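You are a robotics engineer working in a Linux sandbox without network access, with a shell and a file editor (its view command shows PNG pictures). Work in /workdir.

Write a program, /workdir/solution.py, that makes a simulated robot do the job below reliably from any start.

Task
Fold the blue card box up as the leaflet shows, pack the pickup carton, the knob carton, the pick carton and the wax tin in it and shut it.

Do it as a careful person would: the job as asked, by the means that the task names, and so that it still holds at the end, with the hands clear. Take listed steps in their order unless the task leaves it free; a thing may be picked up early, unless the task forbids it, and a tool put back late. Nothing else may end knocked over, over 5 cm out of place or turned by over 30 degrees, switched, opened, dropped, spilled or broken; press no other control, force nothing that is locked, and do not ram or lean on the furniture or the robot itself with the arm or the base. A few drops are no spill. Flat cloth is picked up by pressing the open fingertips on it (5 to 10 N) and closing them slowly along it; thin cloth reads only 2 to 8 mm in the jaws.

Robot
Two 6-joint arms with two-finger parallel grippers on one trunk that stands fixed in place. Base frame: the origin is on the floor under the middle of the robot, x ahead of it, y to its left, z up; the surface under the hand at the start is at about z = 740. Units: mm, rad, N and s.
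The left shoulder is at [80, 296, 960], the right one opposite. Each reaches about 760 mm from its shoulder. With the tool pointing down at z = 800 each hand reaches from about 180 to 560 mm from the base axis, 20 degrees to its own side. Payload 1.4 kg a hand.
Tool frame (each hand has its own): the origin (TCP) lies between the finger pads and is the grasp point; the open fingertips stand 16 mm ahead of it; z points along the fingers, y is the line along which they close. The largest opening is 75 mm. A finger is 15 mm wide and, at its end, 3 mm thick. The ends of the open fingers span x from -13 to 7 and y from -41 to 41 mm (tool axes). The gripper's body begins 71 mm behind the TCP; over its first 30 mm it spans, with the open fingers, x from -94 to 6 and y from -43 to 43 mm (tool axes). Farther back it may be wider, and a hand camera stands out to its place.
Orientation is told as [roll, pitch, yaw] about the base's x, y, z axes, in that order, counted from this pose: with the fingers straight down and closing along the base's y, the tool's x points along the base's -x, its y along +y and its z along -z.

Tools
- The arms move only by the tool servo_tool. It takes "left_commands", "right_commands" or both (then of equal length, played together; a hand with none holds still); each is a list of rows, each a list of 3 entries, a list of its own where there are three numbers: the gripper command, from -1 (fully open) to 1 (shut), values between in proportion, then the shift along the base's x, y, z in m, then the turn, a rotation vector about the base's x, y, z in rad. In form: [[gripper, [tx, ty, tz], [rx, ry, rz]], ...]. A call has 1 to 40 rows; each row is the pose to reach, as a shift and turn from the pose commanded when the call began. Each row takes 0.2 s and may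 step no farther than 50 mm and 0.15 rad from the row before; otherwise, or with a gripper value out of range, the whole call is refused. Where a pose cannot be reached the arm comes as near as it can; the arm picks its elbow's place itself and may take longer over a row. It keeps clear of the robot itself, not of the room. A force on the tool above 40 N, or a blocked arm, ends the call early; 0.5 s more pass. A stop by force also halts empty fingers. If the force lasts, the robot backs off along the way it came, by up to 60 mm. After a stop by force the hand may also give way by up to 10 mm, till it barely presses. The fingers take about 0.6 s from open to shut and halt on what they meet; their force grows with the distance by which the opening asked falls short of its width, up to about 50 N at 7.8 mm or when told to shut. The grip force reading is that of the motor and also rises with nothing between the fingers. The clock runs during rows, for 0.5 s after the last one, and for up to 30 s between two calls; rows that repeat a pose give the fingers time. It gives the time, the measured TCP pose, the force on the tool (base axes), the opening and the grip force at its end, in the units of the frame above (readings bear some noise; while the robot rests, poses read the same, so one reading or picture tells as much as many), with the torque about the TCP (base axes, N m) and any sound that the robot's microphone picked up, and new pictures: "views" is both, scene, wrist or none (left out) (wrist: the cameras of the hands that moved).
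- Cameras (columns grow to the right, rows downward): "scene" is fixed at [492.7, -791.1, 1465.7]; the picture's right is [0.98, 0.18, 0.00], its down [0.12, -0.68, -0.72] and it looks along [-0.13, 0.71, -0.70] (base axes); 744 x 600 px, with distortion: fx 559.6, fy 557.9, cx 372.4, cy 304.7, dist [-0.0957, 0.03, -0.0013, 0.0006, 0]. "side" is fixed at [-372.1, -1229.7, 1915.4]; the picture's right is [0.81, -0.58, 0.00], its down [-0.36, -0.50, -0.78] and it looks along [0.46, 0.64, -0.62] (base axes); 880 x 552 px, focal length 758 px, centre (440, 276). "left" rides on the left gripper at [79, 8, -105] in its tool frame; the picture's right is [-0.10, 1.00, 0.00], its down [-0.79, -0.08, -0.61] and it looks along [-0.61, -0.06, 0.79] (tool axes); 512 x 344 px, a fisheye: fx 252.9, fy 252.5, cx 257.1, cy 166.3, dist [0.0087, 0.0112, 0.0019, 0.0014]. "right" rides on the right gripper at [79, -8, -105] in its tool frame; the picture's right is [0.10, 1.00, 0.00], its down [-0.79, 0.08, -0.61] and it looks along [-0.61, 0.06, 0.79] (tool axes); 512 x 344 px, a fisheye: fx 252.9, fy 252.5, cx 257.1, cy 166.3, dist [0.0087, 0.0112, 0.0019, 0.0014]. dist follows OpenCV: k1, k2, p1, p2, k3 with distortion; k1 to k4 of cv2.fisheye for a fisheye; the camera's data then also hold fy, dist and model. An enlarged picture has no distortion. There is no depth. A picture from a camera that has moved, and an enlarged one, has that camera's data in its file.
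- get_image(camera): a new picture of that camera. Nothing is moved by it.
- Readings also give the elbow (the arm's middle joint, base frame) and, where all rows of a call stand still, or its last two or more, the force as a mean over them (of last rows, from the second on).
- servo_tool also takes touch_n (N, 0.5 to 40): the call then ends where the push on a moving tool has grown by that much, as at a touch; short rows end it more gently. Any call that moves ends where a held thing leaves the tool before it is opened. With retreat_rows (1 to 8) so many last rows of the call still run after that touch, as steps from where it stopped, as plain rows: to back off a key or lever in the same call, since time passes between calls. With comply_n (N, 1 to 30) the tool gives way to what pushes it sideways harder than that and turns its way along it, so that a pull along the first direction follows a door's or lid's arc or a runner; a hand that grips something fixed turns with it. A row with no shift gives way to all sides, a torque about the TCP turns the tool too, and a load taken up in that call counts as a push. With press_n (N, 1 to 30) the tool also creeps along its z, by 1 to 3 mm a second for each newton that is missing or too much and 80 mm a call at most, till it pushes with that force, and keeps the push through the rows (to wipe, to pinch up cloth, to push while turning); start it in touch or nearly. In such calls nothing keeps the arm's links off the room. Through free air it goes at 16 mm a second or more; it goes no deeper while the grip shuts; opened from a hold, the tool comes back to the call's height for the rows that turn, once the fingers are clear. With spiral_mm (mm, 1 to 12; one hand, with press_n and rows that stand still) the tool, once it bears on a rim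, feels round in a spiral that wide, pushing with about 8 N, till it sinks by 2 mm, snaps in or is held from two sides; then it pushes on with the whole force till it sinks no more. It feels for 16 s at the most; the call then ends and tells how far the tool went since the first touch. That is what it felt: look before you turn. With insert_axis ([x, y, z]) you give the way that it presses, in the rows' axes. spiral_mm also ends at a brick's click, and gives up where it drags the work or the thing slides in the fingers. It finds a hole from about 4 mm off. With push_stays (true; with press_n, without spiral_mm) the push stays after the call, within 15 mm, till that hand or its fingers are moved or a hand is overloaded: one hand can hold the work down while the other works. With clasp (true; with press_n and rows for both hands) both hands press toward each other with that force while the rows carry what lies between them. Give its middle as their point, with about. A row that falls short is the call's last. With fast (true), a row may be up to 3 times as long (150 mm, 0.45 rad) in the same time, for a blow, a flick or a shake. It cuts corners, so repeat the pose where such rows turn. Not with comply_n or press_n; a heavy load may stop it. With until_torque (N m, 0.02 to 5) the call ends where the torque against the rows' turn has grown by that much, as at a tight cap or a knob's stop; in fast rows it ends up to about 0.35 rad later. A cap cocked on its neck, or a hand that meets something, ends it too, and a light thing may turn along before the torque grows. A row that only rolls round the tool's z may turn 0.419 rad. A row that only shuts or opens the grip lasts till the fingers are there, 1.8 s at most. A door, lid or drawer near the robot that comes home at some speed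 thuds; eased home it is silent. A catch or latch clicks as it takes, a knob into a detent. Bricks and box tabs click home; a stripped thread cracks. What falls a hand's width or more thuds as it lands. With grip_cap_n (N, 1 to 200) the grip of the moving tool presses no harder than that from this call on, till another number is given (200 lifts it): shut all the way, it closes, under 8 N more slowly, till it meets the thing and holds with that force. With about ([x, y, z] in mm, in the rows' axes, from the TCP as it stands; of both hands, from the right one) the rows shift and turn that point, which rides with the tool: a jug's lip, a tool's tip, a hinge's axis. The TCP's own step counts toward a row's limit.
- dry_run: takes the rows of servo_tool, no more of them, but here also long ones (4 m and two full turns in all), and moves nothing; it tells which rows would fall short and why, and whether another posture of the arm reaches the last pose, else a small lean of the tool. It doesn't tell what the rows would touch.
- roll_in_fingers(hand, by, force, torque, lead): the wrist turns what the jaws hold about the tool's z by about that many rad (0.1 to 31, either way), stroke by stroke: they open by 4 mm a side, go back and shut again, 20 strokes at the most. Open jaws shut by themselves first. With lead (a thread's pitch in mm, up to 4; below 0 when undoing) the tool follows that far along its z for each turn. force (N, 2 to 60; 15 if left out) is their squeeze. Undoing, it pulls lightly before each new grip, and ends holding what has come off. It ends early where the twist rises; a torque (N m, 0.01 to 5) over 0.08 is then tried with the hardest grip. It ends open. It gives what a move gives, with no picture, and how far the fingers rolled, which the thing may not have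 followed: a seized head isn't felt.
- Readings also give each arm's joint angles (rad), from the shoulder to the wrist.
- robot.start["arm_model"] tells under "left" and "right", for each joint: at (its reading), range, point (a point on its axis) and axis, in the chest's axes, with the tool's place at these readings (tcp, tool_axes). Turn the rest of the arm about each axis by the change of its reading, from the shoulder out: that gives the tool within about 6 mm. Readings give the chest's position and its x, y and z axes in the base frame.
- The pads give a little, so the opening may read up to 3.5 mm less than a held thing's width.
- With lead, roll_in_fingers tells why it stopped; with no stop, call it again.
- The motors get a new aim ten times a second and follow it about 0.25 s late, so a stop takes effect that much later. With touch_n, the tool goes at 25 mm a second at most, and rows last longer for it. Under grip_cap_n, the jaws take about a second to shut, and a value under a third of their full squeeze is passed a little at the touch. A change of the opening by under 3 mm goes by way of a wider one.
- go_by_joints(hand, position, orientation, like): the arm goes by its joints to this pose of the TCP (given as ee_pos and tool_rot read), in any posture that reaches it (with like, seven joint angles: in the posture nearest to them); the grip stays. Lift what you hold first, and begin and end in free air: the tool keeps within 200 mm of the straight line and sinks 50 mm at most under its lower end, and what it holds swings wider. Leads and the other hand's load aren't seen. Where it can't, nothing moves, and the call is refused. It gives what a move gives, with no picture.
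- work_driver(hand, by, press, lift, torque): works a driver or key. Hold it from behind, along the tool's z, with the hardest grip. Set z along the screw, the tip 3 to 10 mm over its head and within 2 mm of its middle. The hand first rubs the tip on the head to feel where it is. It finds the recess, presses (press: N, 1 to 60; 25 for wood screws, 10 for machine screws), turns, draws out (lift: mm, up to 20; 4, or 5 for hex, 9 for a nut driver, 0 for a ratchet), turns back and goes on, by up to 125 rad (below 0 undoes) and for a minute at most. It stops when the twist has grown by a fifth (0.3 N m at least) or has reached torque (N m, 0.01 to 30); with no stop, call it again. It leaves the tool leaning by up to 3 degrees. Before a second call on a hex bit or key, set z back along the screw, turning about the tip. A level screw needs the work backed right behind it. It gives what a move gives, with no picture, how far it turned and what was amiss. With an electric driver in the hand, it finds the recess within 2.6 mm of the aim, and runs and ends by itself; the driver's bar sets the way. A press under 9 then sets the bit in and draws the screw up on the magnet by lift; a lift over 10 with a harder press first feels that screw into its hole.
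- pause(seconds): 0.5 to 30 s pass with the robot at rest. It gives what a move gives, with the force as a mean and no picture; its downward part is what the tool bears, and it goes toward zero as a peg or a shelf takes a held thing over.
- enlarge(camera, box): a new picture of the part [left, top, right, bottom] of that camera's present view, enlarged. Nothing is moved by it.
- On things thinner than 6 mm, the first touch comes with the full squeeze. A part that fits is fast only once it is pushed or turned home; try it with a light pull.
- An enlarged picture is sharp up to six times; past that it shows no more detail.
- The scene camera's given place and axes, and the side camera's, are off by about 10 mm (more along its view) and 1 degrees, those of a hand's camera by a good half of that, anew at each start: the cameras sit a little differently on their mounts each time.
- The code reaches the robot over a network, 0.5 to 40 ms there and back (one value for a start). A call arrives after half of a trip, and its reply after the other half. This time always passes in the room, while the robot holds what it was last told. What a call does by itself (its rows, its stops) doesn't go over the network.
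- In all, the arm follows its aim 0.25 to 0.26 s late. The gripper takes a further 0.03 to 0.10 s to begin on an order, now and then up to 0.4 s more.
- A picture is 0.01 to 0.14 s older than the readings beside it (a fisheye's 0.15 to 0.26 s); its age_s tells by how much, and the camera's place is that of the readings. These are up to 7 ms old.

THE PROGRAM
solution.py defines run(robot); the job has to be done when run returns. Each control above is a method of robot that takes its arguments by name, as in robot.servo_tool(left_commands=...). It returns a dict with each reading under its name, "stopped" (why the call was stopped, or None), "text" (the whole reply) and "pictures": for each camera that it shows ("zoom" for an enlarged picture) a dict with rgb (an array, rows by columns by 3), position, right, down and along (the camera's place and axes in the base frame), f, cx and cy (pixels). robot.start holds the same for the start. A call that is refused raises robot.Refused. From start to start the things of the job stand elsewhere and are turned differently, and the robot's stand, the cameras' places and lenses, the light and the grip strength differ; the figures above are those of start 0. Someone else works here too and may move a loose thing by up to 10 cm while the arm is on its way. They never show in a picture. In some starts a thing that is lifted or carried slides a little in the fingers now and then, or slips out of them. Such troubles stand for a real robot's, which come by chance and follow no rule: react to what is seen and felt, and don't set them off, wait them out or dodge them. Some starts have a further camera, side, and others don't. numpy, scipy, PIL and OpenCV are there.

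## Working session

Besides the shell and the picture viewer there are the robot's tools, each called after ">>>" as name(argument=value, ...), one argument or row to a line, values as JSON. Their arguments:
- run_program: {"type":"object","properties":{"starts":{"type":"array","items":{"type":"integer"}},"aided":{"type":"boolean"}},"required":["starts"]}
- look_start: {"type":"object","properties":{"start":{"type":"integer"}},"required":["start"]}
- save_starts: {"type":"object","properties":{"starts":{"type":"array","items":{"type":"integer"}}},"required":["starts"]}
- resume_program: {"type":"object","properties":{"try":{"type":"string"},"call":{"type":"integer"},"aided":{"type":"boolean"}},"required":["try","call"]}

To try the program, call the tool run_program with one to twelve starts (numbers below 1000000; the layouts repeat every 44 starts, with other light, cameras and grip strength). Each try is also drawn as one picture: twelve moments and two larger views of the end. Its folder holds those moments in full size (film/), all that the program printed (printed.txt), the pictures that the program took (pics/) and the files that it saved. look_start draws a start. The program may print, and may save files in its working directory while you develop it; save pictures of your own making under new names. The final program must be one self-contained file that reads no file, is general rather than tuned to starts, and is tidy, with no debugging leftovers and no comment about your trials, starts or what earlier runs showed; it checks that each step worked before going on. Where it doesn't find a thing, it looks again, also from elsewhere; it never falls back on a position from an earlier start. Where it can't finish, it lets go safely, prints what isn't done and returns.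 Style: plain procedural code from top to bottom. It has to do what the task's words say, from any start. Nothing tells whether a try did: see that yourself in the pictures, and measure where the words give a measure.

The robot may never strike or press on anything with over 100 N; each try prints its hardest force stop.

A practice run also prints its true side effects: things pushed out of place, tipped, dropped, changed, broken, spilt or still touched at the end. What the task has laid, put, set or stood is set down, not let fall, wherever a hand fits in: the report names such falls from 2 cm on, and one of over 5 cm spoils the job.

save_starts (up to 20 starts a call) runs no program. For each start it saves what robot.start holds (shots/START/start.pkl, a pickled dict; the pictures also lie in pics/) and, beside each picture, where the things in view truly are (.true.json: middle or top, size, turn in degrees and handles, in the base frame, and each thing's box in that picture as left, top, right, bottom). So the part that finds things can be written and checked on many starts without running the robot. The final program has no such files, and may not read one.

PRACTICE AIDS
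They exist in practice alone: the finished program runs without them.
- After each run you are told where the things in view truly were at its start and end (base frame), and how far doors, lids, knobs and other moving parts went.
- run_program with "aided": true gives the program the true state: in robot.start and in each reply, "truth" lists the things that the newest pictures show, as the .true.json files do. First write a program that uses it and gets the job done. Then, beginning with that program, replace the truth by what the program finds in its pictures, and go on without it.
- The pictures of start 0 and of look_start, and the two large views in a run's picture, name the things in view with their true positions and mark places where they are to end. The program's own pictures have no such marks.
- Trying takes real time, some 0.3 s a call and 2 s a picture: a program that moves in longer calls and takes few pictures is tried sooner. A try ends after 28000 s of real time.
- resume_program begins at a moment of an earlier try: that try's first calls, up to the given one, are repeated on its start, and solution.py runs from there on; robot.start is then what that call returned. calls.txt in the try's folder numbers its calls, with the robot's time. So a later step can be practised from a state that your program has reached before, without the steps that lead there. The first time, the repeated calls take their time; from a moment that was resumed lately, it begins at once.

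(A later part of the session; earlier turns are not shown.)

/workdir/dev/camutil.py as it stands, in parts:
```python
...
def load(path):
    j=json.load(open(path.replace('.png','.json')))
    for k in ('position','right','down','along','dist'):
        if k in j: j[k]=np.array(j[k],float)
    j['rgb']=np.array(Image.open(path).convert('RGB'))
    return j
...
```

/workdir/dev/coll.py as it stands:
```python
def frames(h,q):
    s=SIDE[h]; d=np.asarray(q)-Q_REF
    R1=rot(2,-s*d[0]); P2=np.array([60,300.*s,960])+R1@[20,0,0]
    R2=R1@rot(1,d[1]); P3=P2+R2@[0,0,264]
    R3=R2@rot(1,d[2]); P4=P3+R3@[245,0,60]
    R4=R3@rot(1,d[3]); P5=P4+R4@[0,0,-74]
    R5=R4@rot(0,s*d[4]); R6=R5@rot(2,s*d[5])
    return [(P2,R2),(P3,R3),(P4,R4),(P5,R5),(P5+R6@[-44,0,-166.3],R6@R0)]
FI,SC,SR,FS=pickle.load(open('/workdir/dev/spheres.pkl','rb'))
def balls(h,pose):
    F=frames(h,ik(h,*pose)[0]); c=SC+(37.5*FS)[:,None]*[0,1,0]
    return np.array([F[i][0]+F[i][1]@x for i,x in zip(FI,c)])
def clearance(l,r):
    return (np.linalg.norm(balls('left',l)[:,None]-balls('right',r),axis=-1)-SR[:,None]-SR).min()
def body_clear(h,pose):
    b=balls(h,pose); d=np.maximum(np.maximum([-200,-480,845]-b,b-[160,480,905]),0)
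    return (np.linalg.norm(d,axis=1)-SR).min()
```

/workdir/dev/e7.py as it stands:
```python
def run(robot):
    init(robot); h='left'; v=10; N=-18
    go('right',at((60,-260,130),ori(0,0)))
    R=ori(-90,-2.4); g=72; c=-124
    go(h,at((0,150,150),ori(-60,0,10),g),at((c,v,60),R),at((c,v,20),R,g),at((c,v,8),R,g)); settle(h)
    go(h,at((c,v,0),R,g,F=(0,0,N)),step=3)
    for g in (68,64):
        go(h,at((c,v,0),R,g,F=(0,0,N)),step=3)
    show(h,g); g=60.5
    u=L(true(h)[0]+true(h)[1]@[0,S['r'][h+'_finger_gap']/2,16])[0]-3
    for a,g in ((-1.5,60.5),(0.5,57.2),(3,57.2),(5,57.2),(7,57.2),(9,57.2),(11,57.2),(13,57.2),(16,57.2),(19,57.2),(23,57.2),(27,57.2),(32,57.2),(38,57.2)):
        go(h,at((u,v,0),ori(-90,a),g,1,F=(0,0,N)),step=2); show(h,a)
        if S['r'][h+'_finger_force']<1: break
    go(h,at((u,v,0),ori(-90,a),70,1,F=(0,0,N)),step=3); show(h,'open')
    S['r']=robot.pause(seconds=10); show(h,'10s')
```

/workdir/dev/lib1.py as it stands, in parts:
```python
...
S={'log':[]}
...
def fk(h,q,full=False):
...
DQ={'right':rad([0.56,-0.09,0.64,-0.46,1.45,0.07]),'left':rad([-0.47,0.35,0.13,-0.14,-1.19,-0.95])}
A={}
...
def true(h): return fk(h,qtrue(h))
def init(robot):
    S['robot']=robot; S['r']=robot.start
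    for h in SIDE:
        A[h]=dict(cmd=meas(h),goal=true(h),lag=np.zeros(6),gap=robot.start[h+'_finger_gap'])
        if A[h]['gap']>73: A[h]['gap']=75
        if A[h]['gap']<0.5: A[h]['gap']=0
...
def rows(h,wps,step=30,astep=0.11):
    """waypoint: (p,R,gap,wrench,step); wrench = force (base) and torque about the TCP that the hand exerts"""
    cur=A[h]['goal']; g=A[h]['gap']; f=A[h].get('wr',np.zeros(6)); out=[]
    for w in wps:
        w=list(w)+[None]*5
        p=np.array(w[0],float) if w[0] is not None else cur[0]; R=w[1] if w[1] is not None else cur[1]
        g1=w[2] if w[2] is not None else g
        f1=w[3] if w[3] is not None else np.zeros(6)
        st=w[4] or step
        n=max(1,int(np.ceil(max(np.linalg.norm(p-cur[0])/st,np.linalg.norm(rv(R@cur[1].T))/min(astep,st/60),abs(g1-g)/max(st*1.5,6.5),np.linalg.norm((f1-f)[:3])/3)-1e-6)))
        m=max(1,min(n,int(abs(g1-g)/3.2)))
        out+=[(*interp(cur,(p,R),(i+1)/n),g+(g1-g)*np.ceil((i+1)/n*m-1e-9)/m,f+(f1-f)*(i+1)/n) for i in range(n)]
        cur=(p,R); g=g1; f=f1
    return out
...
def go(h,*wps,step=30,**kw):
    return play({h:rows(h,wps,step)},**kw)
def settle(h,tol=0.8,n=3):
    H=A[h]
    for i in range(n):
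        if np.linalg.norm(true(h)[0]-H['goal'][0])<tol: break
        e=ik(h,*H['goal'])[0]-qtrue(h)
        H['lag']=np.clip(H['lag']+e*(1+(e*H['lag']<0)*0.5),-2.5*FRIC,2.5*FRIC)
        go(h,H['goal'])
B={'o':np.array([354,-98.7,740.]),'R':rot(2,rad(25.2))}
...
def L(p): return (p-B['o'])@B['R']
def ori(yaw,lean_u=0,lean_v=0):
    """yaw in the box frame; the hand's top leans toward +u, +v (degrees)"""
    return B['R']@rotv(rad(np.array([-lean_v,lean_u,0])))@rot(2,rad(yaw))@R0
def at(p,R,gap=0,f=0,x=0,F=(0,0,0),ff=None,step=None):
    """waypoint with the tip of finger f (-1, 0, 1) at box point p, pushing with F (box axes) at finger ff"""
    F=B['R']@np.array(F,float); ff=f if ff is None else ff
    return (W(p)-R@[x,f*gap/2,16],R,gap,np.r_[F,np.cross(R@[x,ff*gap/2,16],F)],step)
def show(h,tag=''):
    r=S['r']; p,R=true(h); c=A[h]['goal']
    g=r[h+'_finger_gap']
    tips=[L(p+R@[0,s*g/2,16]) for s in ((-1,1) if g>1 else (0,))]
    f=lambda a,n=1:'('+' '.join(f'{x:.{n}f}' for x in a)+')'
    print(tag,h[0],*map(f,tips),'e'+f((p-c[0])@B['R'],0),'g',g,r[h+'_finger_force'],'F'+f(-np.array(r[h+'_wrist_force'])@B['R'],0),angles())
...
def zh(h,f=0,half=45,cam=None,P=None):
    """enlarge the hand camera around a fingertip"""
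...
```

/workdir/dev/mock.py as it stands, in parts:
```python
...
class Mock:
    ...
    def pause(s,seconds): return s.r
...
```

>>> run_program(
  starts=[0],
  aided=true,
)

```text
start 0: the program ran to its end; ended at 30 s after 16 calls; force stops 0; side effects: order box is still touched; picture: runs/020_start0/film.png
truly, at the start (base frame, mm): blue card box middle [354.0, -99.0, 741.0], turned -155.0 degrees; pickup carton middle [388.0, 181.0, 753.0], turned -76.0 degrees; blue card box inside top [355.0, -100.0, 743.0], turned -155.0 degrees; knob carton middle [244.0, 146.0, 752.0], turned -35.0 degrees; pick carton middle [293.0, 256.0, 749.0], turned 123.0 degrees; wax tin middle [518.0, 220.0, 749.0], turned 92.0 degrees; blue card box right front ear middle [192.0, -56.0, 741.0], turned to -0.0 degrees (shut 90.0, open 0.0); blue card box right side middle [238.0, -153.0, 741.0], turned to -0.0 degrees (shut 90.0, open 0.0); blue card box front wall middle [308.0, -1.0, 741.0], turned to -0.0 degrees (shut 90.0, open 0.0); blue card box wall top middle [295.0, 26.0, 741.0], turned to 0.0 degrees (shut 90.0, open 0.0); new roller middle [338.0, 360.0, 758.0], turned -70.0 degrees; blue card box inner wall middle [283.0, 53.0, 741.0], turned to 0.0 degrees (shut 90.0, open 0.0); blue card box right back ear middle [284.0, -250.0, 741.0], turned to 0.0 degrees (shut 90.0, open 0.0); blue card box back wall middle [400.0, -196.0, 741.0], turned to -0.0 degrees (shut 90.0, open 0.0); crank middle [353.0, 485.0, 805.0], turned -90.0 degrees; blue card box left front ear middle [424.0, 53.0, 741.0], turned to -0.0 degrees (shut 90.0, open 0.0)
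truly, at the end (base frame, mm): blue card box middle [356.0, -98.0, 741.0], turned -155.0 degrees; pickup carton middle [388.0, 181.0, 753.0], turned -76.0 degrees; blue card box inside top [357.0, -100.0, 743.0], turned -155.0 degrees; knob carton middle [244.0, 146.0, 752.0], turned -35.0 degrees; pick carton middle [293.0, 256.0, 749.0], turned 123.0 degrees; wax tin middle [518.0, 220.0, 749.0], turned 92.0 degrees; blue card box right side middle [240.0, -152.0, 741.0], turned to 0.1 degrees (shut 90.0, open 0.0); blue card box right front ear middle [195.0, -55.0, 742.0], turned to 0.0 degrees (shut 90.0, open 0.0); blue card box right back ear middle [286.0, -250.0, 742.0], turned to 0.2 degrees (shut 90.0, open 0.0); blue card box front wall middle [310.0, 0.0, 742.0], turned to 0.3 degrees (shut 90.0, open 0.0); blue card box left lid wing middle [553.0, -243.0, 742.0], turned to -0.0 degrees (shut 90.0, open 0.0); blue card box lid middle [446.0, -290.0, 742.0], turned to -0.1 degrees (shut 90.0, open 0.0); blue card box lid flap middle [487.0, -379.0, 742.0], turned to 0.0 degrees (shut 90.0, open 0.0); blue card box back wall middle [402.0, -196.0, 742.0], turned to 0.1 degrees (shut 90.0, open 0.0); blue card box wall top middle [298.0, 27.0, 742.0], turned to -0.0 degrees (shut 90.0, open 0.0); blue card box inner wall middle [285.0, 54.0, 742.0], turned to -0.0 degrees (shut 90.0, open 0.0)
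truly, parts that move: blue card box right front ear turns from 90 (shut) to 0 (open) degrees: -0 at the start, -0 to -0 on the way, 0 at the end; blue card box right side turns from 90 (shut) to 0 (open) degrees: -0 at the start, -0 to 10.2 on the way, 0.1 at the end; blue card box front wall turns from 90 (shut) to 0 (open) degrees: -0 at the start, -0 to 0.3 on the way, 0.3 at the end; blue card box wall top turns from 90 (shut) to 0 (open) degrees: 0 at the start, 0 to 0 on the way, -0 at the end; blue card box inner wall turns from 90 (shut) to 0 (open) degrees: 0 at the start, 0 to 0 on the way, -0 at the end; blue card box right back ear turns from 90 (shut) to 0 (open) degrees: 0 at the start, 0 to 0.2 on the way, 0.2 at the end; blue card box back wall turns from 90 (shut) to 0 (open) degrees: -0 at the start, -0 to 0.1 on the way, 0.1 at the end; blue card box left front ear turns from 90 (shut) to 0 (open) degrees: -0 at the start, -0 to -0 on the way, -0 at the end
64 l (-155.5 11.5 -2.7) (-89.9 11.7 -0.1) e(1 2 -1) g 65.7 7.2 F(1 -5 -19) | 
-1.5 l (-154.8 11.2 -1.9) (-92.7 11.3 -0.3) e(-1 1 -0) g 62.2 7.2 F(1 -6 -19) | box[1. 0. 1.] -0 t0
0.5 l (-153.5 11.0 1.2) (-95.2 11.1 0.4) e(-3 1 1) g 58.3 5.9 F(2 8 -18) | box[ 2. -0.  1.] -0 t0 S-3.3
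3 l (-153.3 11.1 3.1) (-95.1 11.1 0.3) e(-3 1 0) g 58.3 5.5 F(2 5 -17) | box[ 2. -0.  1.] -0 t0 S-5.7
5 l (-152.8 11.0 5.3) (-94.8 11.1 0.4) e(-2 1 0) g 58.2 4.9 F(2 1 -19) | box[ 2. -0.  1.] -0 t0 S-8.0
7 l (-152.5 11.0 7.3) (-94.9 11.1 0.4) e(-2 1 0) g 58.0 4.5 F(2 4 -17) | box[ 2. -0.  1.] -0 t0 S-10.2
9 l (-151.1 10.9 9.0) (-94.9 11.1 0.3) e(-2 1 0) g 56.9 0.0 F(1 -2 -16) | box[ 2. -0.  1.] -0 t0
open l (-166.3 11.4 12.8) (-97.3 11.5 0.7) e(-4 1 1) g 70.0 0.1 F(-0 4 -17) | box[ 2. -0.  1.] -0 t0
10s l (-166.3 11.5 12.8) (-97.4 11.5 0.7) e(-4 2 1) g 70.0 0.1 F(0 2 -18) | box[ 2. -0.  1.] -0 t0
```

```bash
cd /workdir; python3 - <<'EOF'
s=open('/workdir/dev/e7.py').read()
a=s.index("    for a,g in ((-1.5"); b=s.index("        if S['r']")
s=s[:a]+"""    for a,g,du in ((-1.5,60.5,0),(0.5,57.2,-2),(2.5,54,-4),(4.5,50.7,-6),(7,50.7,-6),(10,50.7,-6),(13,50.7,-6),(17,50.7,-6),(22,47.5,-7),(27,47.5,-7),(33,47.5,-7),(40,47.5,-7)):
        go(h,at((u+du,v,0),ori(-90,a),g,1,F=(0,0,N)),step=2); show(h,a)
"""+s[b:].replace("at((u,v,0)","at((u+du,v,0)")
open('/workdir/dev/e7.py','w').write(s)
EOF
cat dev/lib1.py dev/e7.py > solution.py; python3 dev/mock.py
```

```text
mock ok 10 calls 14 s
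tight (call: arms, body) {}
```

>>> run_program(
  starts=[0],
  aided=true,
)

```text
start 0: the program ran to its end; ended at 31 s after 16 calls; force stops 0; side effects: order box is still touched; picture: runs/021_start0/film.png
truly, at the start (base frame, mm): blue card box middle [354.0, -99.0, 741.0], turned -155.0 degrees; pickup carton middle [388.0, 181.0, 753.0], turned -76.0 degrees; blue card box inside top [355.0, -100.0, 743.0], turned -155.0 degrees; knob carton middle [244.0, 146.0, 752.0], turned -35.0 degrees; pick carton middle [293.0, 256.0, 749.0], turned 123.0 degrees; wax tin middle [518.0, 220.0, 749.0], turned 92.0 degrees; blue card box right front ear middle [192.0, -56.0, 741.0], turned to -0.0 degrees (shut 90.0, open 0.0); blue card box right side middle [238.0, -153.0, 741.0], turned to -0.0 degrees (shut 90.0, open 0.0); blue card box front wall middle [308.0, -1.0, 741.0], turned to -0.0 degrees (shut 90.0, open 0.0); blue card box wall top middle [295.0, 26.0, 741.0], turned to 0.0 degrees (shut 90.0, open 0.0); new roller middle [338.0, 360.0, 758.0], turned -70.0 degrees; blue card box inner wall middle [283.0, 53.0, 741.0], turned to 0.0 degrees (shut 90.0, open 0.0); blue card box right back ear middle [284.0, -250.0, 741.0], turned to 0.0 degrees (shut 90.0, open 0.0); blue card box back wall middle [400.0, -196.0, 741.0], turned to -0.0 degrees (shut 90.0, open 0.0); crank middle [353.0, 485.0, 805.0], turned -90.0 degrees; blue card box left front ear middle [424.0, 53.0, 741.0], turned to -0.0 degrees (shut 90.0, open 0.0)
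truly, at the end (base frame, mm): blue card box middle [357.0, -98.0, 741.0], turned -155.0 degrees; pickup carton middle [388.0, 181.0, 753.0], turned -76.0 degrees; blue card box inside top [357.0, -100.0, 743.0], turned -155.0 degrees; knob carton middle [244.0, 146.0, 752.0], turned -35.0 degrees; pick carton middle [293.0, 256.0, 749.0], turned 123.0 degrees; wax tin middle [518.0, 220.0, 749.0], turned 92.0 degrees; blue card box right side middle [241.0, -152.0, 742.0], turned to 0.1 degrees (shut 90.0, open 0.0); blue card box right front ear middle [195.0, -55.0, 742.0], turned to 0.3 degrees (shut 90.0, open 0.0); blue card box right back ear middle [286.0, -250.0, 742.0], turned to 0.2 degrees (shut 90.0, open 0.0); blue card box lid middle [446.0, -290.0, 742.0], turned to -0.1 degrees (shut 90.0, open 0.0); blue card box left lid wing middle [554.0, -243.0, 742.0], turned to -0.0 degrees (shut 90.0, open 0.0); blue card box lid flap middle [488.0, -379.0, 742.0], turned to 0.0 degrees (shut 90.0, open 0.0); blue card box front wall middle [311.0, 0.0, 742.0], turned to 0.5 degrees (shut 90.0, open 0.0); blue card box back wall middle [403.0, -196.0, 742.0], turned to 0.1 degrees (shut 90.0, open 0.0); blue card box wall top middle [298.0, 27.0, 742.0], turned to -0.0 degrees (shut 90.0, open 0.0); blue card box inner wall middle [286.0, 54.0, 742.0], turned to -0.0 degrees (shut 90.0, open 0.0)
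truly, parts that move: blue card box right front ear turns from 90 (shut) to 0 (open) degrees: -0 at the start, -0 to 0.3 on the way, 0.3 at the end; blue card box right side turns from 90 (shut) to 0 (open) degrees: -0 at the start, -0 to 9.1 on the way, 0.1 at the end; blue card box front wall turns from 90 (shut) to 0 (open) degrees: -0 at the start, -0 to 0.5 on the way, 0.5 at the end; blue card box wall top turns from 90 (shut) to 0 (open) degrees: 0 at the start, 0 to 0 on the way, -0 at the end; blue card box inner wall turns from 90 (shut) to 0 (open) degrees: 0 at the start, 0 to 0 on the way, -0 at the end; blue card box right back ear turns from 90 (shut) to 0 (open) degrees: 0 at the start, 0 to 0.2 on the way, 0.2 at the end; blue card box back wall turns from 90 (shut) to 0 (open) degrees: -0 at the start, -0 to 0.1 on the way, 0.1 at the end; blue card box left front ear turns from 90 (shut) to 0 (open) degrees: -0 at the start, -0 to -0 on the way, -0 at the end
64 l (-156.3 10.2 -2.5) (-90.9 10.3 0.3) e(0 0 -1) g 65.4 5.7 F(1 4 -19) | 
-1.5 l (-155.9 10.3 -2.2) (-94.2 10.3 -0.2) e(-1 0 -0) g 61.8 6.5 F(1 3 -19) | 
0.5 l (-154.6 9.9 0.6) (-96.6 9.9 0.5) e(-1 -0 0) g 58.0 6.7 F(2 2 -18) | S-3.3
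2.5 l (-154.1 9.9 2.3) (-98.4 10.0 0.4) e(-1 -0 0) g 55.8 8.3 F(2 6 -18) | box[1. 0. 1.] -0 t0 S-5.7
4.5 l (-152.7 9.9 3.9) (-101.4 9.9 0.2) e(-2 -0 0) g 51.4 3.5 F(1 -7 -18) | box[ 3. -1.  1.] -0 t0 S-6.9
7 l (-152.1 9.6 6.3) (-101.1 9.6 0.4) e(-2 -0 0) g 51.4 3.3 F(2 -2 -17) | box[ 3. -1.  1.] -0 t0 S-9.1
10 l (-150.8 9.5 8.8) (-101.0 9.5 0.4) e(-1 -0 0) g 50.5 0.1 F(2 -11 -17) | box[ 3. -1.  1.] -0 t0
open l (-172.3 10.0 13.8) (-103.7 9.9 0.6) e(-3 -0 1) g 69.8 0.0 F(-0 -9 -17) | box[ 3. -1.  1.] -0 t0
10s l (-172.3 9.9 13.6) (-103.7 9.8 0.6) e(-3 -0 1) g 69.8 0.1 F(-0 -6 -17) | box[ 3. -1.  1.] -0 t0
```

```bash
cd /workdir; python3 - <<'EOF'
s=open('/workdir/dev/e7.py').read()
a=s.index("    for a,g,du in ((-1.5"); b=s.index("        if S['r']")
s=s[:a]+"""    for a,cap in ((-1,5.5),(3,6),(7,6.5),(10,7),(13,8),(16,9),(20,11),(25,12),(30,13),(36,14),(42,14)):
        g=S['r'][h+'_finger_gap']
        w=list(at((-154+g,v,0),ori(-90,a),g,1,F=(0,0,N))); w[2]=40; A[h]['gap']=40
        go(h,w,step=2,grip_cap_n=cap); show(h,(a,cap))
"""+s[b:].replace("at((u+du,v,0)","at((-154+g,v,0)").replace("if S['r'][h+'_finger_force']<1: break","if S['r'][h+'_finger_gap']<44: break")
open('/workdir/dev/e7.py','w').write(s)
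EOF
cat dev/lib1.py dev/e7.py > solution.py; python3 dev/mock.py
```

```text
mock ok 10 calls 15 s
tight (call: arms, body) {}
```

>>> run_program(
  starts=[0],
  aided=true,
)

```text
start 0: the program ran to its end; ended at 31 s after 14 calls; force stops 0; side effects: order box is still touched; picture: runs/022_start0/film.png
truly, at the start (base frame, mm): blue card box middle [354.0, -99.0, 741.0], turned -155.0 degrees; pickup carton middle [388.0, 181.0, 753.0], turned -76.0 degrees; blue card box inside top [355.0, -100.0, 743.0], turned -155.0 degrees; knob carton middle [244.0, 146.0, 752.0], turned -35.0 degrees; pick carton middle [293.0, 256.0, 749.0], turned 123.0 degrees; wax tin middle [518.0, 220.0, 749.0], turned 92.0 degrees; blue card box right front ear middle [192.0, -56.0, 741.0], turned to -0.0 degrees (shut 90.0, open 0.0); blue card box right side middle [238.0, -153.0, 741.0], turned to -0.0 degrees (shut 90.0, open 0.0); blue card box front wall middle [308.0, -1.0, 741.0], turned to -0.0 degrees (shut 90.0, open 0.0); blue card box wall top middle [295.0, 26.0, 741.0], turned to 0.0 degrees (shut 90.0, open 0.0); new roller middle [338.0, 360.0, 758.0], turned -70.0 degrees; blue card box inner wall middle [283.0, 53.0, 741.0], turned to 0.0 degrees (shut 90.0, open 0.0); blue card box right back ear middle [284.0, -250.0, 741.0], turned to 0.0 degrees (shut 90.0, open 0.0); blue card box back wall middle [400.0, -196.0, 741.0], turned to -0.0 degrees (shut 90.0, open 0.0); crank middle [353.0, 485.0, 805.0], turned -90.0 degrees; blue card box left front ear middle [424.0, 53.0, 741.0], turned to -0.0 degrees (shut 90.0, open 0.0)
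truly, at the end (base frame, mm): blue card box middle [351.0, -100.0, 741.0], turned -155.0 degrees; pickup carton middle [388.0, 181.0, 753.0], turned -76.0 degrees; blue card box inside top [351.0, -102.0, 743.0], turned -155.0 degrees; knob carton middle [244.0, 146.0, 752.0], turned -35.0 degrees; pick carton middle [293.0, 256.0, 749.0], turned 123.0 degrees; wax tin middle [518.0, 220.0, 749.0], turned 92.0 degrees; blue card box right side middle [235.0, -155.0, 742.0], turned to 0.1 degrees (shut 90.0, open 0.0); blue card box right front ear middle [189.0, -58.0, 742.0], turned to 0.0 degrees (shut 90.0, open 0.0); blue card box right back ear middle [281.0, -252.0, 742.0], turned to 0.1 degrees (shut 90.0, open 0.0); blue card box front wall middle [304.0, -2.0, 742.0], turned to 0.0 degrees (shut 90.0, open 0.0); blue card box left lid wing middle [549.0, -243.0, 742.0], turned to -0.0 degrees (shut 90.0, open 0.0); blue card box lid middle [442.0, -291.0, 742.0], turned to -0.1 degrees (shut 90.0, open 0.0); blue card box lid flap middle [484.0, -380.0, 742.0], turned to 0.0 degrees (shut 90.0, open 0.0); blue card box back wall middle [397.0, -198.0, 742.0], turned to 0.1 degrees (shut 90.0, open 0.0); blue card box wall top middle [291.0, 25.0, 742.0], turned to -0.0 degrees (shut 90.0, open 0.0); blue card box inner wall middle [279.0, 51.0, 742.0], turned to -0.0 degrees (shut 90.0, open 0.0)
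truly, parts that move: blue card box right front ear turns from 90 (shut) to 0 (open) degrees: -0 at the start, -0 to -0 on the way, 0 at the end; blue card box right side turns from 90 (shut) to 0 (open) degrees: -0 at the start, -0 to 11.5 on the way, 0.1 at the end; blue card box front wall turns from 90 (shut) to 0 (open) degrees: -0 at the start, -0 to -0 on the way, 0 at the end; blue card box wall top turns from 90 (shut) to 0 (open) degrees: 0 at the start, 0 to 0 on the way, -0 at the end; blue card box inner wall turns from 90 (shut) to 0 (open) degrees: 0 at the start, 0 to 0 on the way, -0 at the end; blue card box right back ear turns from 90 (shut) to 0 (open) degrees: 0 at the start, 0 to 0.1 on the way, 0.1 at the end; blue card box back wall turns from 90 (shut) to 0 (open) degrees: -0 at the start, -0 to 0.1 on the way, 0.1 at the end; blue card box left front ear turns from 90 (shut) to 0 (open) degrees: -0 at the start, -0 to -0 on the way, -0 at the end
64 l (-156.6 10.7 -2.5) (-91.0 10.7 0.3) e(0 1 -1) g 65.7 6.9 F(1 3 -19) | 
(-1, 5.5) l (-157.4 10.7 -1.0) (-91.7 10.6 0.1) e(-3 1 0) g 65.7 7.8 F(3 5 -18) | S-1.6
(3, 6) l (-156.6 10.7 4.1) (-91.2 10.6 0.7) e(-3 1 1) g 65.5 6.4 F(2 4 -18) | S-6.7
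(7, 6.5) l (-156.1 10.8 8.1) (-91.3 10.7 0.4) e(-3 1 0) g 65.2 5.3 F(2 -5 -17) | S-11.5
(10, 7) l (-135.3 10.5 7.2) (-96.9 10.3 0.8) e(5 0 -2) g 38.9 0.0 F(-1 8 -18) | box[-3.  0.  1.] -0 t0
open l (-162.9 10.5 14.9) (-94.6 10.4 0.7) e(-5 0 2) g 69.8 0.0 F(0 6 -17) | box[-3.  0.  1.] -0 t0
10s l (-162.8 10.6 14.7) (-94.4 10.4 0.7) e(-5 0 2) g 69.8 0.0 F(0 6 -16) | box[-3.  0.  1.] -0 t0
```

```bash
cd /workdir; cat > /tmp/a.py <<'EOF'
exec(open('/workdir/dev/lib1.py').read())
import glob,sys
np.set_printoptions(precision=2,suppress=True,linewidth=190)
for n in sys.argv[1:]:
  D=pickle.load(open(glob.glob('/workdir/runs/'+n+'*')[0]+'/log.pkl','rb'))
  for h,qc,q,F,T,wr,mv,t in D:
    if h!='left' or t<8: continue
    p,R=fk(h,q+DQ[h]); z=-R[:,2]@B['R']
    print(round(t,1),'roll',round(np.degrees(np.arctan2(z[0],z[2])),1),'dq',np.degrees(qc-q),'F',-np.array(F)@B['R'],'T',np.round(-np.array(T)@B['R'],2).tolist())
  print()
EOF
python3 /tmp/a.py 020 022
```

```text
8.0 roll -2.6 dq [-0.46 -0.36  1.62 -1.16  0.09 -0.36] F [ 1.19 11.93  0.5 ] T [-0.1, -0.06, 0.03]
8.8 roll -2.6 dq [-0.42 -0.87  1.41 -0.98 -0.2  -0.21] F [0.15 1.26 0.3 ] T [0.01, -0.0, 0.01]
9.5 roll -2.2 dq [-0.09 -1.03  0.53 -0.25 -0.11  0.07] F [0.53 0.42 0.1 ] T [0.1, 0.09, -0.03]
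11.2 roll -2.2 dq [-0.15  6.47  2.5  -4.72 -0.55  0.2 ] F [  1.78   8.01 -19.5 ] T [-0.09, 0.05, 0.02]
12.2 roll -2.2 dq [-0.12  6.3   2.78 -4.95 -0.59  0.23] F [  0.82   1.05 -19.4 ] T [-0.06, 0.08, 0.08]
12.9 roll -2.3 dq [-0.23  6.19  2.99 -5.08 -0.71  0.01] F [  0.52  -4.77 -18.7 ] T [0.03, 0.05, -0.01]
14.2 roll -1.4 dq [-0.44  5.82  3.59 -5.71 -3.58 -0.36] F [  0.77  -6.11 -18.9 ] T [0.05, 0.73, -0.06]
15.1 roll 0.8 dq [-0.62  5.7   3.02 -5.19 -2.66 -0.75] F [  2.05   7.65 -18.3 ] T [-0.15, 0.68, -0.07]
16.0 roll 2.8 dq [-0.79  5.8   2.79 -4.92 -2.4  -1.06] F [  1.68   4.74 -17.  ] T [-0.11, 0.74, -0.02]
16.9 roll 4.9 dq [-0.7   5.7   3.01 -5.02 -1.67 -1.19] F [  2.     0.72 -19.3 ] T [0.07, 0.8, -0.12]
17.9 roll 6.8 dq [-0.74  5.7   3.01 -4.89 -1.17 -1.33] F [  1.79   3.8  -17.4 ] T [0.04, 0.76, -0.08]
18.8 roll 8.8 dq [-0.67  5.43  3.44 -5.07 -0.54 -1.49] F [  1.17  -2.21 -16.3 ] T [-0.03, 0.55, -0.07]
19.9 roll 10.0 dq [ 0.17  6.03  2.22 -4.31  0.05 -0.54] F [ -0.44   3.52 -17.2 ] T [-0.07, 0.53, 0.05]

8.3 roll -2.4 dq [-0.27  0.91 -0.71  0.19  0.38 -0.24] F [1.22 3.07 0.2 ] T [-0.06, -0.01, -0.03]
9.0 roll -2.6 dq [-0.34 -0.08 -0.14 -0.21  0.27 -0.22] F [ -0.28 -10.92  -1.  ] T [0.03, -0.04, -0.03]
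9.7 roll -2.5 dq [-0.19 -1.05  0.82 -0.51  0.17 -0.  ] F [ 1.54 14.31  2.  ] T [-0.07, -0.0, -0.08]
11.5 roll -2.3 dq [-0.24  6.38  2.72 -4.79 -0.13  0.08] F [  1.13   4.99 -18.9 ] T [0.02, -0.01, -0.02]
12.4 roll -2.3 dq [-0.21  6.16  3.12 -5.09 -0.18  0.05] F [  0.49   1.98 -18.7 ] T [-0.05, 0.03, 0.0]
13.3 roll -2.5 dq [-0.34  6.36  2.75 -4.82 -0.3  -0.07] F [  1.42   2.54 -19.  ] T [-0.08, 0.04, 0.02]
14.2 roll -1.0 dq [-0.71  6.06  2.85 -5.12 -3.77 -0.56] F [  2.55   5.43 -18.4 ] T [-0.07, 0.77, -0.08]
15.4 roll 3.0 dq [-0.66  5.39  2.93 -5.08 -2.61 -0.82] F [  2.37   3.64 -17.5 ] T [-0.0, 0.8, -0.06]
16.5 roll 6.8 dq [-0.71  5.29  3.02 -4.87 -1.59 -1.2 ] F [  1.59  -4.61 -17.  ] T [0.05, 0.79, -0.03]
18.9 roll 9.5 dq [-0.    5.3   2.52 -4.12 -0.96 -0.56] F [ -1.27   8.33 -17.5 ] T [-0.12, 0.31, 0.03]
20.4 roll 11.7 dq [ 0.02  5.42  2.62 -4.38  0.99 -0.71] F [  0.44   6.09 -17.3 ] T [-0.08, 0.45, 0.02]
```

```bash
cd /workdir; python3 - <<'EOF'
s=open('/workdir/dev/e7.py').read()
s=s.replace("for g in (68,64):","for g in (68,64,60.5):").replace("((-1,5.5),(3,6),(7,6.5),(10,7),(13,8),(16,9),(20,11),(25,12),(30,13),(36,14),(42,14))","((0,6.5),(4,7.5),(5,10),(8,11),(11,12),(15,13),(20,14),(26,15),(33,15),(40,15))")
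s=s.replace("show(h,(a,cap))","show(h,(a,cap,S['r'][h+'_ft_torque']))")
open('/workdir/dev/e7.py','w').write(s)
EOF
cat dev/lib1.py dev/e7.py > solution.py; python3 dev/mock.py
```

```text
mock ok 11 calls 15 s
tight (call: arms, body) {}
```

>>> run_program(
  starts=[0],
  aided=true,
)

```text
start 0: the program ran to its end; ended at 30 s after 14 calls; force stops 0; side effects: order box is still touched; picture: runs/023_start0/film.png
truly, at the start (base frame, mm): blue card box middle [354.0, -99.0, 741.0], turned -155.0 degrees; pickup carton middle [388.0, 181.0, 753.0], turned -76.0 degrees; blue card box inside top [355.0, -100.0, 743.0], turned -155.0 degrees; knob carton middle [244.0, 146.0, 752.0], turned -35.0 degrees; pick carton middle [293.0, 256.0, 749.0], turned 123.0 degrees; wax tin middle [518.0, 220.0, 749.0], turned 92.0 degrees; blue card box right front ear middle [192.0, -56.0, 741.0], turned to -0.0 degrees (shut 90.0, open 0.0); blue card box right side middle [238.0, -153.0, 741.0], turned to -0.0 degrees (shut 90.0, open 0.0); blue card box front wall middle [308.0, -1.0, 741.0], turned to -0.0 degrees (shut 90.0, open 0.0); blue card box wall top middle [295.0, 26.0, 741.0], turned to 0.0 degrees (shut 90.0, open 0.0); new roller middle [338.0, 360.0, 758.0], turned -70.0 degrees; blue card box inner wall middle [283.0, 53.0, 741.0], turned to 0.0 degrees (shut 90.0, open 0.0); blue card box right back ear middle [284.0, -250.0, 741.0], turned to 0.0 degrees (shut 90.0, open 0.0); blue card box back wall middle [400.0, -196.0, 741.0], turned to -0.0 degrees (shut 90.0, open 0.0); crank middle [353.0, 485.0, 805.0], turned -90.0 degrees; blue card box left front ear middle [424.0, 53.0, 741.0], turned to -0.0 degrees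 (shut 90.0, open 0.0)
truly, at the end (base frame, mm): blue card box middle [354.0, -99.0, 741.0], turned -155.0 degrees; pickup carton middle [388.0, 181.0, 753.0], turned -76.0 degrees; blue card box inside top [354.0, -101.0, 743.0], turned -155.0 degrees; knob carton middle [244.0, 146.0, 752.0], turned -35.0 degrees; pick carton middle [293.0, 256.0, 749.0], turned 123.0 degrees; wax tin middle [518.0, 220.0, 749.0], turned 92.0 degrees; blue card box right side middle [238.0, -154.0, 742.0], turned to 0.4 degrees (shut 90.0, open 0.0); blue card box right front ear middle [192.0, -56.0, 742.0], turned to 0.0 degrees (shut 90.0, open 0.0); blue card box right back ear middle [284.0, -251.0, 742.0], turned to 0.1 degrees (shut 90.0, open 0.0); blue card box left lid wing middle [551.0, -244.0, 742.0], turned to -0.0 degrees (shut 90.0, open 0.0); blue card box front wall middle [308.0, -1.0, 742.0], turned to 0.3 degrees (shut 90.0, open 0.0); blue card box lid middle [444.0, -290.0, 742.0], turned to -0.1 degrees (shut 90.0, open 0.0); blue card box lid flap middle [485.0, -380.0, 742.0], turned to 0.0 degrees (shut 90.0, open 0.0); blue card box back wall middle [400.0, -197.0, 742.0], turned to 0.1 degrees (shut 90.0, open 0.0); blue card box wall top middle [295.0, 26.0, 742.0], turned to -0.0 degrees (shut 90.0, open 0.0); blue card box inner wall middle [282.0, 52.0, 742.0], turned to -0.0 degrees (shut 90.0, open 0.0)
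truly, parts that move: blue card box right front ear turns from 90 (shut) to 0 (open) degrees: -0 at the start, -0 to -0 on the way, 0 at the end; blue card box right side turns from 90 (shut) to 0 (open) degrees: -0 at the start, -0 to 6.7 on the way, 0.4 at the end; blue card box front wall turns from 90 (shut) to 0 (open) degrees: -0 at the start, -0 to 0.3 on the way, 0.3 at the end; blue card box wall top turns from 90 (shut) to 0 (open) degrees: 0 at the start, 0 to 0 on the way, -0 at the end; blue card box inner wall turns from 90 (shut) to 0 (open) degrees: 0 at the start, 0 to 0 on the way, -0 at the end; blue card box right back ear turns from 90 (shut) to 0 (open) degrees: 0 at the start, 0 to 0.1 on the way, 0.1 at the end; blue card box back wall turns from 90 (shut) to 0 (open) degrees: -0 at the start, -0 to 0.1 on the way, 0.1 at the end; blue card box left front ear turns from 90 (shut) to 0 (open) degrees: -0 at the start, -0 to -0 on the way, -0 at the end
60.5 l (-155.4 10.1 -2.7) (-93.3 10.2 0.0) e(-0 0 -1) g 62.2 7.1 F(1 -2 -20) | 
(0, 6.5, [0.27, -0.69, 0.06]) l (-155.7 10.2 -0.2) (-93.8 10.1 0.1) e(-2 0 -0) g 61.9 6.6 F(2 3 -19) | S-2.7
(4, 7.5, [0.31, -0.75, 0.03]) l (-155.4 10.1 3.5) (-93.6 10.0 0.3) e(-2 0 -0) g 61.9 5.7 F(2 0 -18) | S-6.7
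(5, 10, [0.18, -0.45, 0.09]) l (-141.7 9.9 4.1) (-98.5 9.6 0.4) e(3 -0 -0) g 43.4 0.1 F(-0 0 -19) | 
open l (-168.8 9.9 8.3) (-99.3 9.8 0.4) e(-7 -0 1) g 70.0 0.0 F(0 -0 -18) | 
10s l (-168.4 10.0 8.1) (-98.8 9.9 0.4) e(-6 -0 1) g 70.0 0.0 F(0 -4 -18) |
```

```bash
cd /workdir; python3 - <<'EOF'
s=open('/workdir/dev/lib1.py').read()
s=s.replace("m=max(1,min(n,int(abs(g1-g)/3.2)))","m=n if S.get('ramp') else max(1,min(n,int(abs(g1-g)/3.2)))")
open('/workdir/dev/lib1.py','w').write(s)
EOF
cat > dev/e7.py <<'EOF'
def run(robot):
    init(robot); h='left'; v=10; N=-19; S['ramp']=1
    go('right',at((60,-260,130),ori(0,0)))
    R=ori(-90,-2.4); g=72; c=-124
    go(h,at((0,150,150),ori(-60,0,10),g),at((c,v,60),R),at((c,v,20),R,g),at((c,v,8),R,g)); settle(h)
    go(h,at((c,v,0),R,g,F=(0,0,N)),step=3)
    go(h,at((c,v,0),R,63,F=(0,0,N)),step=3); show(h,g)
    w=lambda a,g:at((-153+g,v,0),ori(-90,a),g,1,F=(0,0,N))
    go(h,w(-1,61),w(3,58),w(9,54),step=1); show(h,9)
    go(h,w(14,52),w(22,50.5),step=1); show(h,22)
    go(h,w(40,47.2),step=1.5); show(h,40); zh(h,0,55)
    go(h,at((-101,v,0),ori(-90,40),70,1,F=(0,0,N)),step=3); show(h,'open')
    S['r']=robot.pause(seconds=10); show(h,'10s')
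EOF
cat dev/lib1.py dev/e7.py > solution.py; python3 dev/mock.py
```

```text
LIMIT left [ 246.5 -138.2  767.2] [ 55.6  95.2  15.6  78.   62.2 -14.3] -0.01
mock FAILED at call 10
tight (call: arms, body) {}
```

>>> run_program(
  starts=[0],
  aided=true,
)

```text
start 0: the program ran to its end; ended at 20 s after 9 calls; force stops 1, the hardest at 40 N; side effects: order box is still touched; picture: runs/024_start0/film.png
truly, at the start (base frame, mm): blue card box middle [354.0, -99.0, 741.0], turned -155.0 degrees; pickup carton middle [388.0, 181.0, 753.0], turned -76.0 degrees; blue card box inside top [355.0, -100.0, 743.0], turned -155.0 degrees; knob carton middle [244.0, 146.0, 752.0], turned -35.0 degrees; pick carton middle [293.0, 256.0, 749.0], turned 123.0 degrees; wax tin middle [518.0, 220.0, 749.0], turned 92.0 degrees; blue card box right front ear middle [192.0, -56.0, 741.0], turned to -0.0 degrees (shut 90.0, open 0.0); blue card box right side middle [238.0, -153.0, 741.0], turned to -0.0 degrees (shut 90.0, open 0.0); blue card box front wall middle [308.0, -1.0, 741.0], turned to -0.0 degrees (shut 90.0, open 0.0); blue card box wall top middle [295.0, 26.0, 741.0], turned to 0.0 degrees (shut 90.0, open 0.0); new roller middle [338.0, 360.0, 758.0], turned -70.0 degrees; blue card box inner wall middle [283.0, 53.0, 741.0], turned to 0.0 degrees (shut 90.0, open 0.0); blue card box right back ear middle [284.0, -250.0, 741.0], turned to 0.0 degrees (shut 90.0, open 0.0); blue card box back wall middle [400.0, -196.0, 741.0], turned to -0.0 degrees (shut 90.0, open 0.0); crank middle [353.0, 485.0, 805.0], turned -90.0 degrees; blue card box left front ear middle [424.0, 53.0, 741.0], turned to -0.0 degrees (shut 90.0, open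 0.0)
truly, at the end (base frame, mm): blue card box middle [354.0, -99.0, 741.0], turned -155.0 degrees; pickup carton middle [388.0, 181.0, 753.0], turned -76.0 degrees; blue card box inside top [355.0, -100.0, 743.0], turned -155.0 degrees; knob carton middle [244.0, 146.0, 752.0], turned -35.0 degrees; pick carton middle [293.0, 256.0, 749.0], turned 123.0 degrees; wax tin middle [518.0, 220.0, 749.0], turned 92.0 degrees; blue card box right side middle [238.0, -153.0, 742.0], turned to 0.9 degrees (shut 90.0, open 0.0); blue card box right front ear middle [193.0, -56.0, 742.0], turned to -0.0 degrees (shut 90.0, open 0.0); blue card box right back ear middle [284.0, -251.0, 742.0], turned to 0.3 degrees (shut 90.0, open 0.0); blue card box front wall middle [308.0, -1.0, 742.0], turned to 0.1 degrees (shut 90.0, open 0.0); blue card box left lid wing middle [552.0, -243.0, 742.0], turned to -0.0 degrees (shut 90.0, open 0.0); blue card box lid middle [444.0, -290.0, 742.0], turned to -0.1 degrees (shut 90.0, open 0.0); blue card box lid flap middle [486.0, -379.0, 742.0], turned to 0.0 degrees (shut 90.0, open 0.0); blue card box back wall middle [400.0, -197.0, 742.0], turned to 0.1 degrees (shut 90.0, open 0.0); blue card box wall top middle [296.0, 26.0, 742.0], turned to -0.0 degrees (shut 90.0, open 0.0); blue card box inner wall middle [283.0, 53.0, 742.0], turned to -0.0 degrees (shut 90.0, open 0.0)
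truly, parts that move: blue card box right front ear turns from 90 (shut) to 0 (open) degrees: -0 at the start, -0 to -0 on the way, -0 at the end; blue card box right side turns from 90 (shut) to 0 (open) degrees: -0 at the start, -0 to 0.9 on the way, 0.9 at the end; blue card box front wall turns from 90 (shut) to 0 (open) degrees: -0 at the start, -0 to 0.2 on the way, 0.1 at the end; blue card box wall top turns from 90 (shut) to 0 (open) degrees: 0 at the start, 0 to 0 on the way, -0 at the end; blue card box inner wall turns from 90 (shut) to 0 (open) degrees: 0 at the start, 0 to 0 on the way, -0 at the end; blue card box right back ear turns from 90 (shut) to 0 (open) degrees: 0 at the start, 0 to 0.3 on the way, 0.3 at the end; blue card box back wall turns from 90 (shut) to 0 (open) degrees: -0 at the start, -0 to 0.1 on the way, 0.1 at the end; blue card box left front ear turns from 90 (shut) to 0 (open) degrees: -0 at the start, -0 to -0 on the way, -0 at the end
72 l (-157.2 13.0 -3.1) (-93.0 12.9 -0.3) e(-1 3 -2) g 64.3 4.6 F(0 -3 -21) | box[-2.  1.  1.] -0 t0
TEXT stopped in row 7 (left hand): the force on the tool passed its limit at 40 N (the readings are from after the stop); the commanded pose is now the measured one
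STOP stopped in row 7 (left hand): the force on the tool passed its limit at 40 N (the readings are from after the stop); the commanded pose is now the measured one
9 l (-162.4 14.4 4.5) (-88.4 14.5 3.9) e(0 0 0) g 74.0 0.0 F(-0 -2 -1) | box[1. 0. 1.] -0 t0
22 l (-145.2 11.8 18.4) (-99.4 12.1 -0.1) e(4 2 -0) g 49.4 0.0 F(1 -8 -22) | 
LIMIT left [ 246.5 -138.2  767.2] [ 55.6  95.2  15.6  78.   62.2 -14.3] -0.01
```

```bash
cd /workdir; cat > dev/e8.py <<'EOF'
def run(robot):
    init(robot); h='right'; u=-128; N=-16
    R=ori(0,0,-2.3); g=75; c=-104
    go(h,at((u+40,c,150),R,g),at((u,c,60),R),at((u,c,20),R,g),at((u,c,8),R,g)); settle(h)
    go(h,at((u,c,0),R,g,F=(0,0,N)),step=3); show(h,'press')
    def cap(w,n,**k):
        w=list(w); w[2]=A[h]['gap']=40; go(h,w,grip_cap_n=n,**k)
    cap(at((u,c,0),R,g,F=(0,0,N)),6); show(h,'sq'); zh(h,0,55)
    v=L(true(h)[0]+true(h)[1]@[0,S['r'][h+'_finger_gap']/2,16])[1]
    for a in (3,10,17,25,35,45,55):
        g=S['r'][h+'_finger_gap']
        cap(at((u,v,0),ori(0,0,a),g,1,F=(0,0,N)),6,step=2); show(h,(a,S['r'][h+'_ft_torque']))
        if S['r'][h+'_finger_gap']<44: break
    zh(h,0,55); A[h]['gap']=g
    go(h,at((u,v,0),ori(0,0,a),75,1,F=(0,0,N)),step=3); show(h,'open')
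    S['r']=robot.pause(seconds=10); show(h,'10s')
EOF
cat dev/lib1.py dev/e8.py > solution.py; python3 dev/mock.py
```

```text
mock ok 8 calls 11 s
tight (call: arms, body) {}
```

>>> run_program(
  starts=[0],
  aided=true,
)

```text
start 0: the program ran to its end; ended at 28 s after 12 calls; force stops 0; side effects: order box right side is still touched; picture: runs/025_start0/film.png
truly, at the start (base frame, mm): blue card box middle [354.0, -99.0, 741.0], turned -155.0 degrees; pickup carton middle [388.0, 181.0, 753.0], turned -76.0 degrees; blue card box inside top [355.0, -100.0, 743.0], turned -155.0 degrees; knob carton middle [244.0, 146.0, 752.0], turned -35.0 degrees; pick carton middle [293.0, 256.0, 749.0], turned 123.0 degrees; wax tin middle [518.0, 220.0, 749.0], turned 92.0 degrees; blue card box right front ear middle [192.0, -56.0, 741.0], turned to -0.0 degrees (shut 90.0, open 0.0); blue card box right side middle [238.0, -153.0, 741.0], turned to -0.0 degrees (shut 90.0, open 0.0); blue card box front wall middle [308.0, -1.0, 741.0], turned to -0.0 degrees (shut 90.0, open 0.0); blue card box wall top middle [295.0, 26.0, 741.0], turned to 0.0 degrees (shut 90.0, open 0.0); new roller middle [338.0, 360.0, 758.0], turned -70.0 degrees; blue card box inner wall middle [283.0, 53.0, 741.0], turned to 0.0 degrees (shut 90.0, open 0.0); blue card box right back ear middle [284.0, -250.0, 741.0], turned to 0.0 degrees (shut 90.0, open 0.0); blue card box back wall middle [400.0, -196.0, 741.0], turned to -0.0 degrees (shut 90.0, open 0.0); crank middle [353.0, 485.0, 805.0], turned -90.0 degrees; blue card box left front ear middle [424.0, 53.0, 741.0], turned to -0.0 degrees (shut 90.0, open 0.0)
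truly, at the end (base frame, mm): blue card box middle [356.0, -102.0, 742.0], turned -155.0 degrees; pickup carton middle [388.0, 181.0, 753.0], turned -76.0 degrees; blue card box inside top [356.0, -103.0, 743.0], turned -155.0 degrees; knob carton middle [244.0, 146.0, 752.0], turned -35.0 degrees; pick carton middle [293.0, 256.0, 749.0], turned 123.0 degrees; wax tin middle [518.0, 220.0, 749.0], turned 92.0 degrees; blue card box right back ear middle [286.0, -254.0, 742.0], turned to 0.6 degrees (shut 90.0, open 0.0); blue card box right side middle [240.0, -157.0, 741.0], turned to -0.0 degrees (shut 90.0, open 0.0); blue card box right lid wing middle [342.0, -346.0, 742.0], turned to 0.0 degrees (shut 90.0, open 0.0); blue card box back wall middle [402.0, -200.0, 742.0], turned to 0.1 degrees (shut 90.0, open 0.0); blue card box lid middle [446.0, -293.0, 742.0], turned to -0.1 degrees (shut 90.0, open 0.0); blue card box right front ear middle [194.0, -60.0, 742.0], turned to 0.1 degrees (shut 90.0, open 0.0); blue card box lid flap middle [488.0, -382.0, 742.0], turned to 0.0 degrees (shut 90.0, open 0.0); blue card box front wall middle [309.0, -4.0, 742.0], turned to -0.0 degrees (shut 90.0, open 0.0); blue card box left back ear middle [517.0, -144.0, 742.0], turned to 0.0 degrees (shut 90.0, open 0.0); blue card box left lid wing middle [554.0, -245.0, 742.0], turned to -0.0 degrees (shut 90.0, open 0.0)
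truly, parts that move: blue card box right front ear turns from 90 (shut) to 0 (open) degrees: -0 at the start, -0 to 0.1 on the way, 0.1 at the end; blue card box right side turns from 90 (shut) to 0 (open) degrees: -0 at the start, -0 to -0 on the way, -0 at the end; blue card box front wall turns from 90 (shut) to 0 (open) degrees: -0 at the start, -0 to -0 on the way, -0 at the end; blue card box wall top turns from 90 (shut) to 0 (open) degrees: 0 at the start, 0 to 0 on the way, -0 at the end; blue card box inner wall turns from 90 (shut) to 0 (open) degrees: 0 at the start, 0 to 0 on the way, 0 at the end; blue card box right back ear turns from 90 (shut) to 0 (open) degrees: 0 at the start, 0 to 1.4 on the way, 0.6 at the end; blue card box back wall turns from 90 (shut) to 0 (open) degrees: -0 at the start, -0 to 0.1 on the way, 0.1 at the end; blue card box left front ear turns from 90 (shut) to 0 (open) degrees: -0 at the start, -0 to -0 on the way, -0 at the end
press r (-128.2 -141.9 -2.0) (-127.9 -67.2 0.3) e(-0 -0 -1) g 74.8 0.1 F(1 -1 -18) | 
sq r (-128.2 -141.0 -2.1) (-127.9 -68.5 0.2) e(-0 -1 -1) g 72.6 4.2 F(1 -1 -19) | 
(3, [0.21, 0.2, -0.02]) r (-127.7 -129.2 3.0) (-127.4 -73.1 0.6) e(0 3 -0) g 56.2 0.0 F(-4 -2 -11) | box[ 0. -2.  1.] -0 t0 BE-1.4
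(10, [0.23, 0.17, 0.05]) r (-127.6 -113.5 7.6) (-127.2 -73.6 1.2) e(0 2 -0) g 40.4 0.1 F(-1 1 -13) | box[ 0. -4.  2.] -0 t0
open r (-127.6 -147.5 15.9) (-127.1 -74.3 1.0) e(1 -5 2) g 74.7 0.0 F(-1 0 -13) | box[ 0. -4.  2.] -0 t0
10s r (-127.7 -147.5 15.7) (-127.2 -74.2 1.0) e(0 -5 2) g 74.7 0.1 F(-1 -1 -13) | box[ 0. -4.  2.] -0 t0
```

```bash
cd /workdir; python3 - <<'EOF'
s=open('/workdir/dev/e8.py').read()
s=s.replace("    cap(at((u,c,0),R,g,F=(0,0,N)),6); show(h,'sq'); zh(h,0,55)\n","    for g in (70,66,62.5): go(h,at((u,c,0),R,g,F=(0,0,N))); show(h,'sq')\n")
open('/workdir/dev/e8.py','w').write(s)
EOF
cat dev/lib1.py dev/e8.py > solution.py; python3 dev/mock.py
```

```text
mock ok 10 calls 11 s
tight (call: arms, body) {}
```

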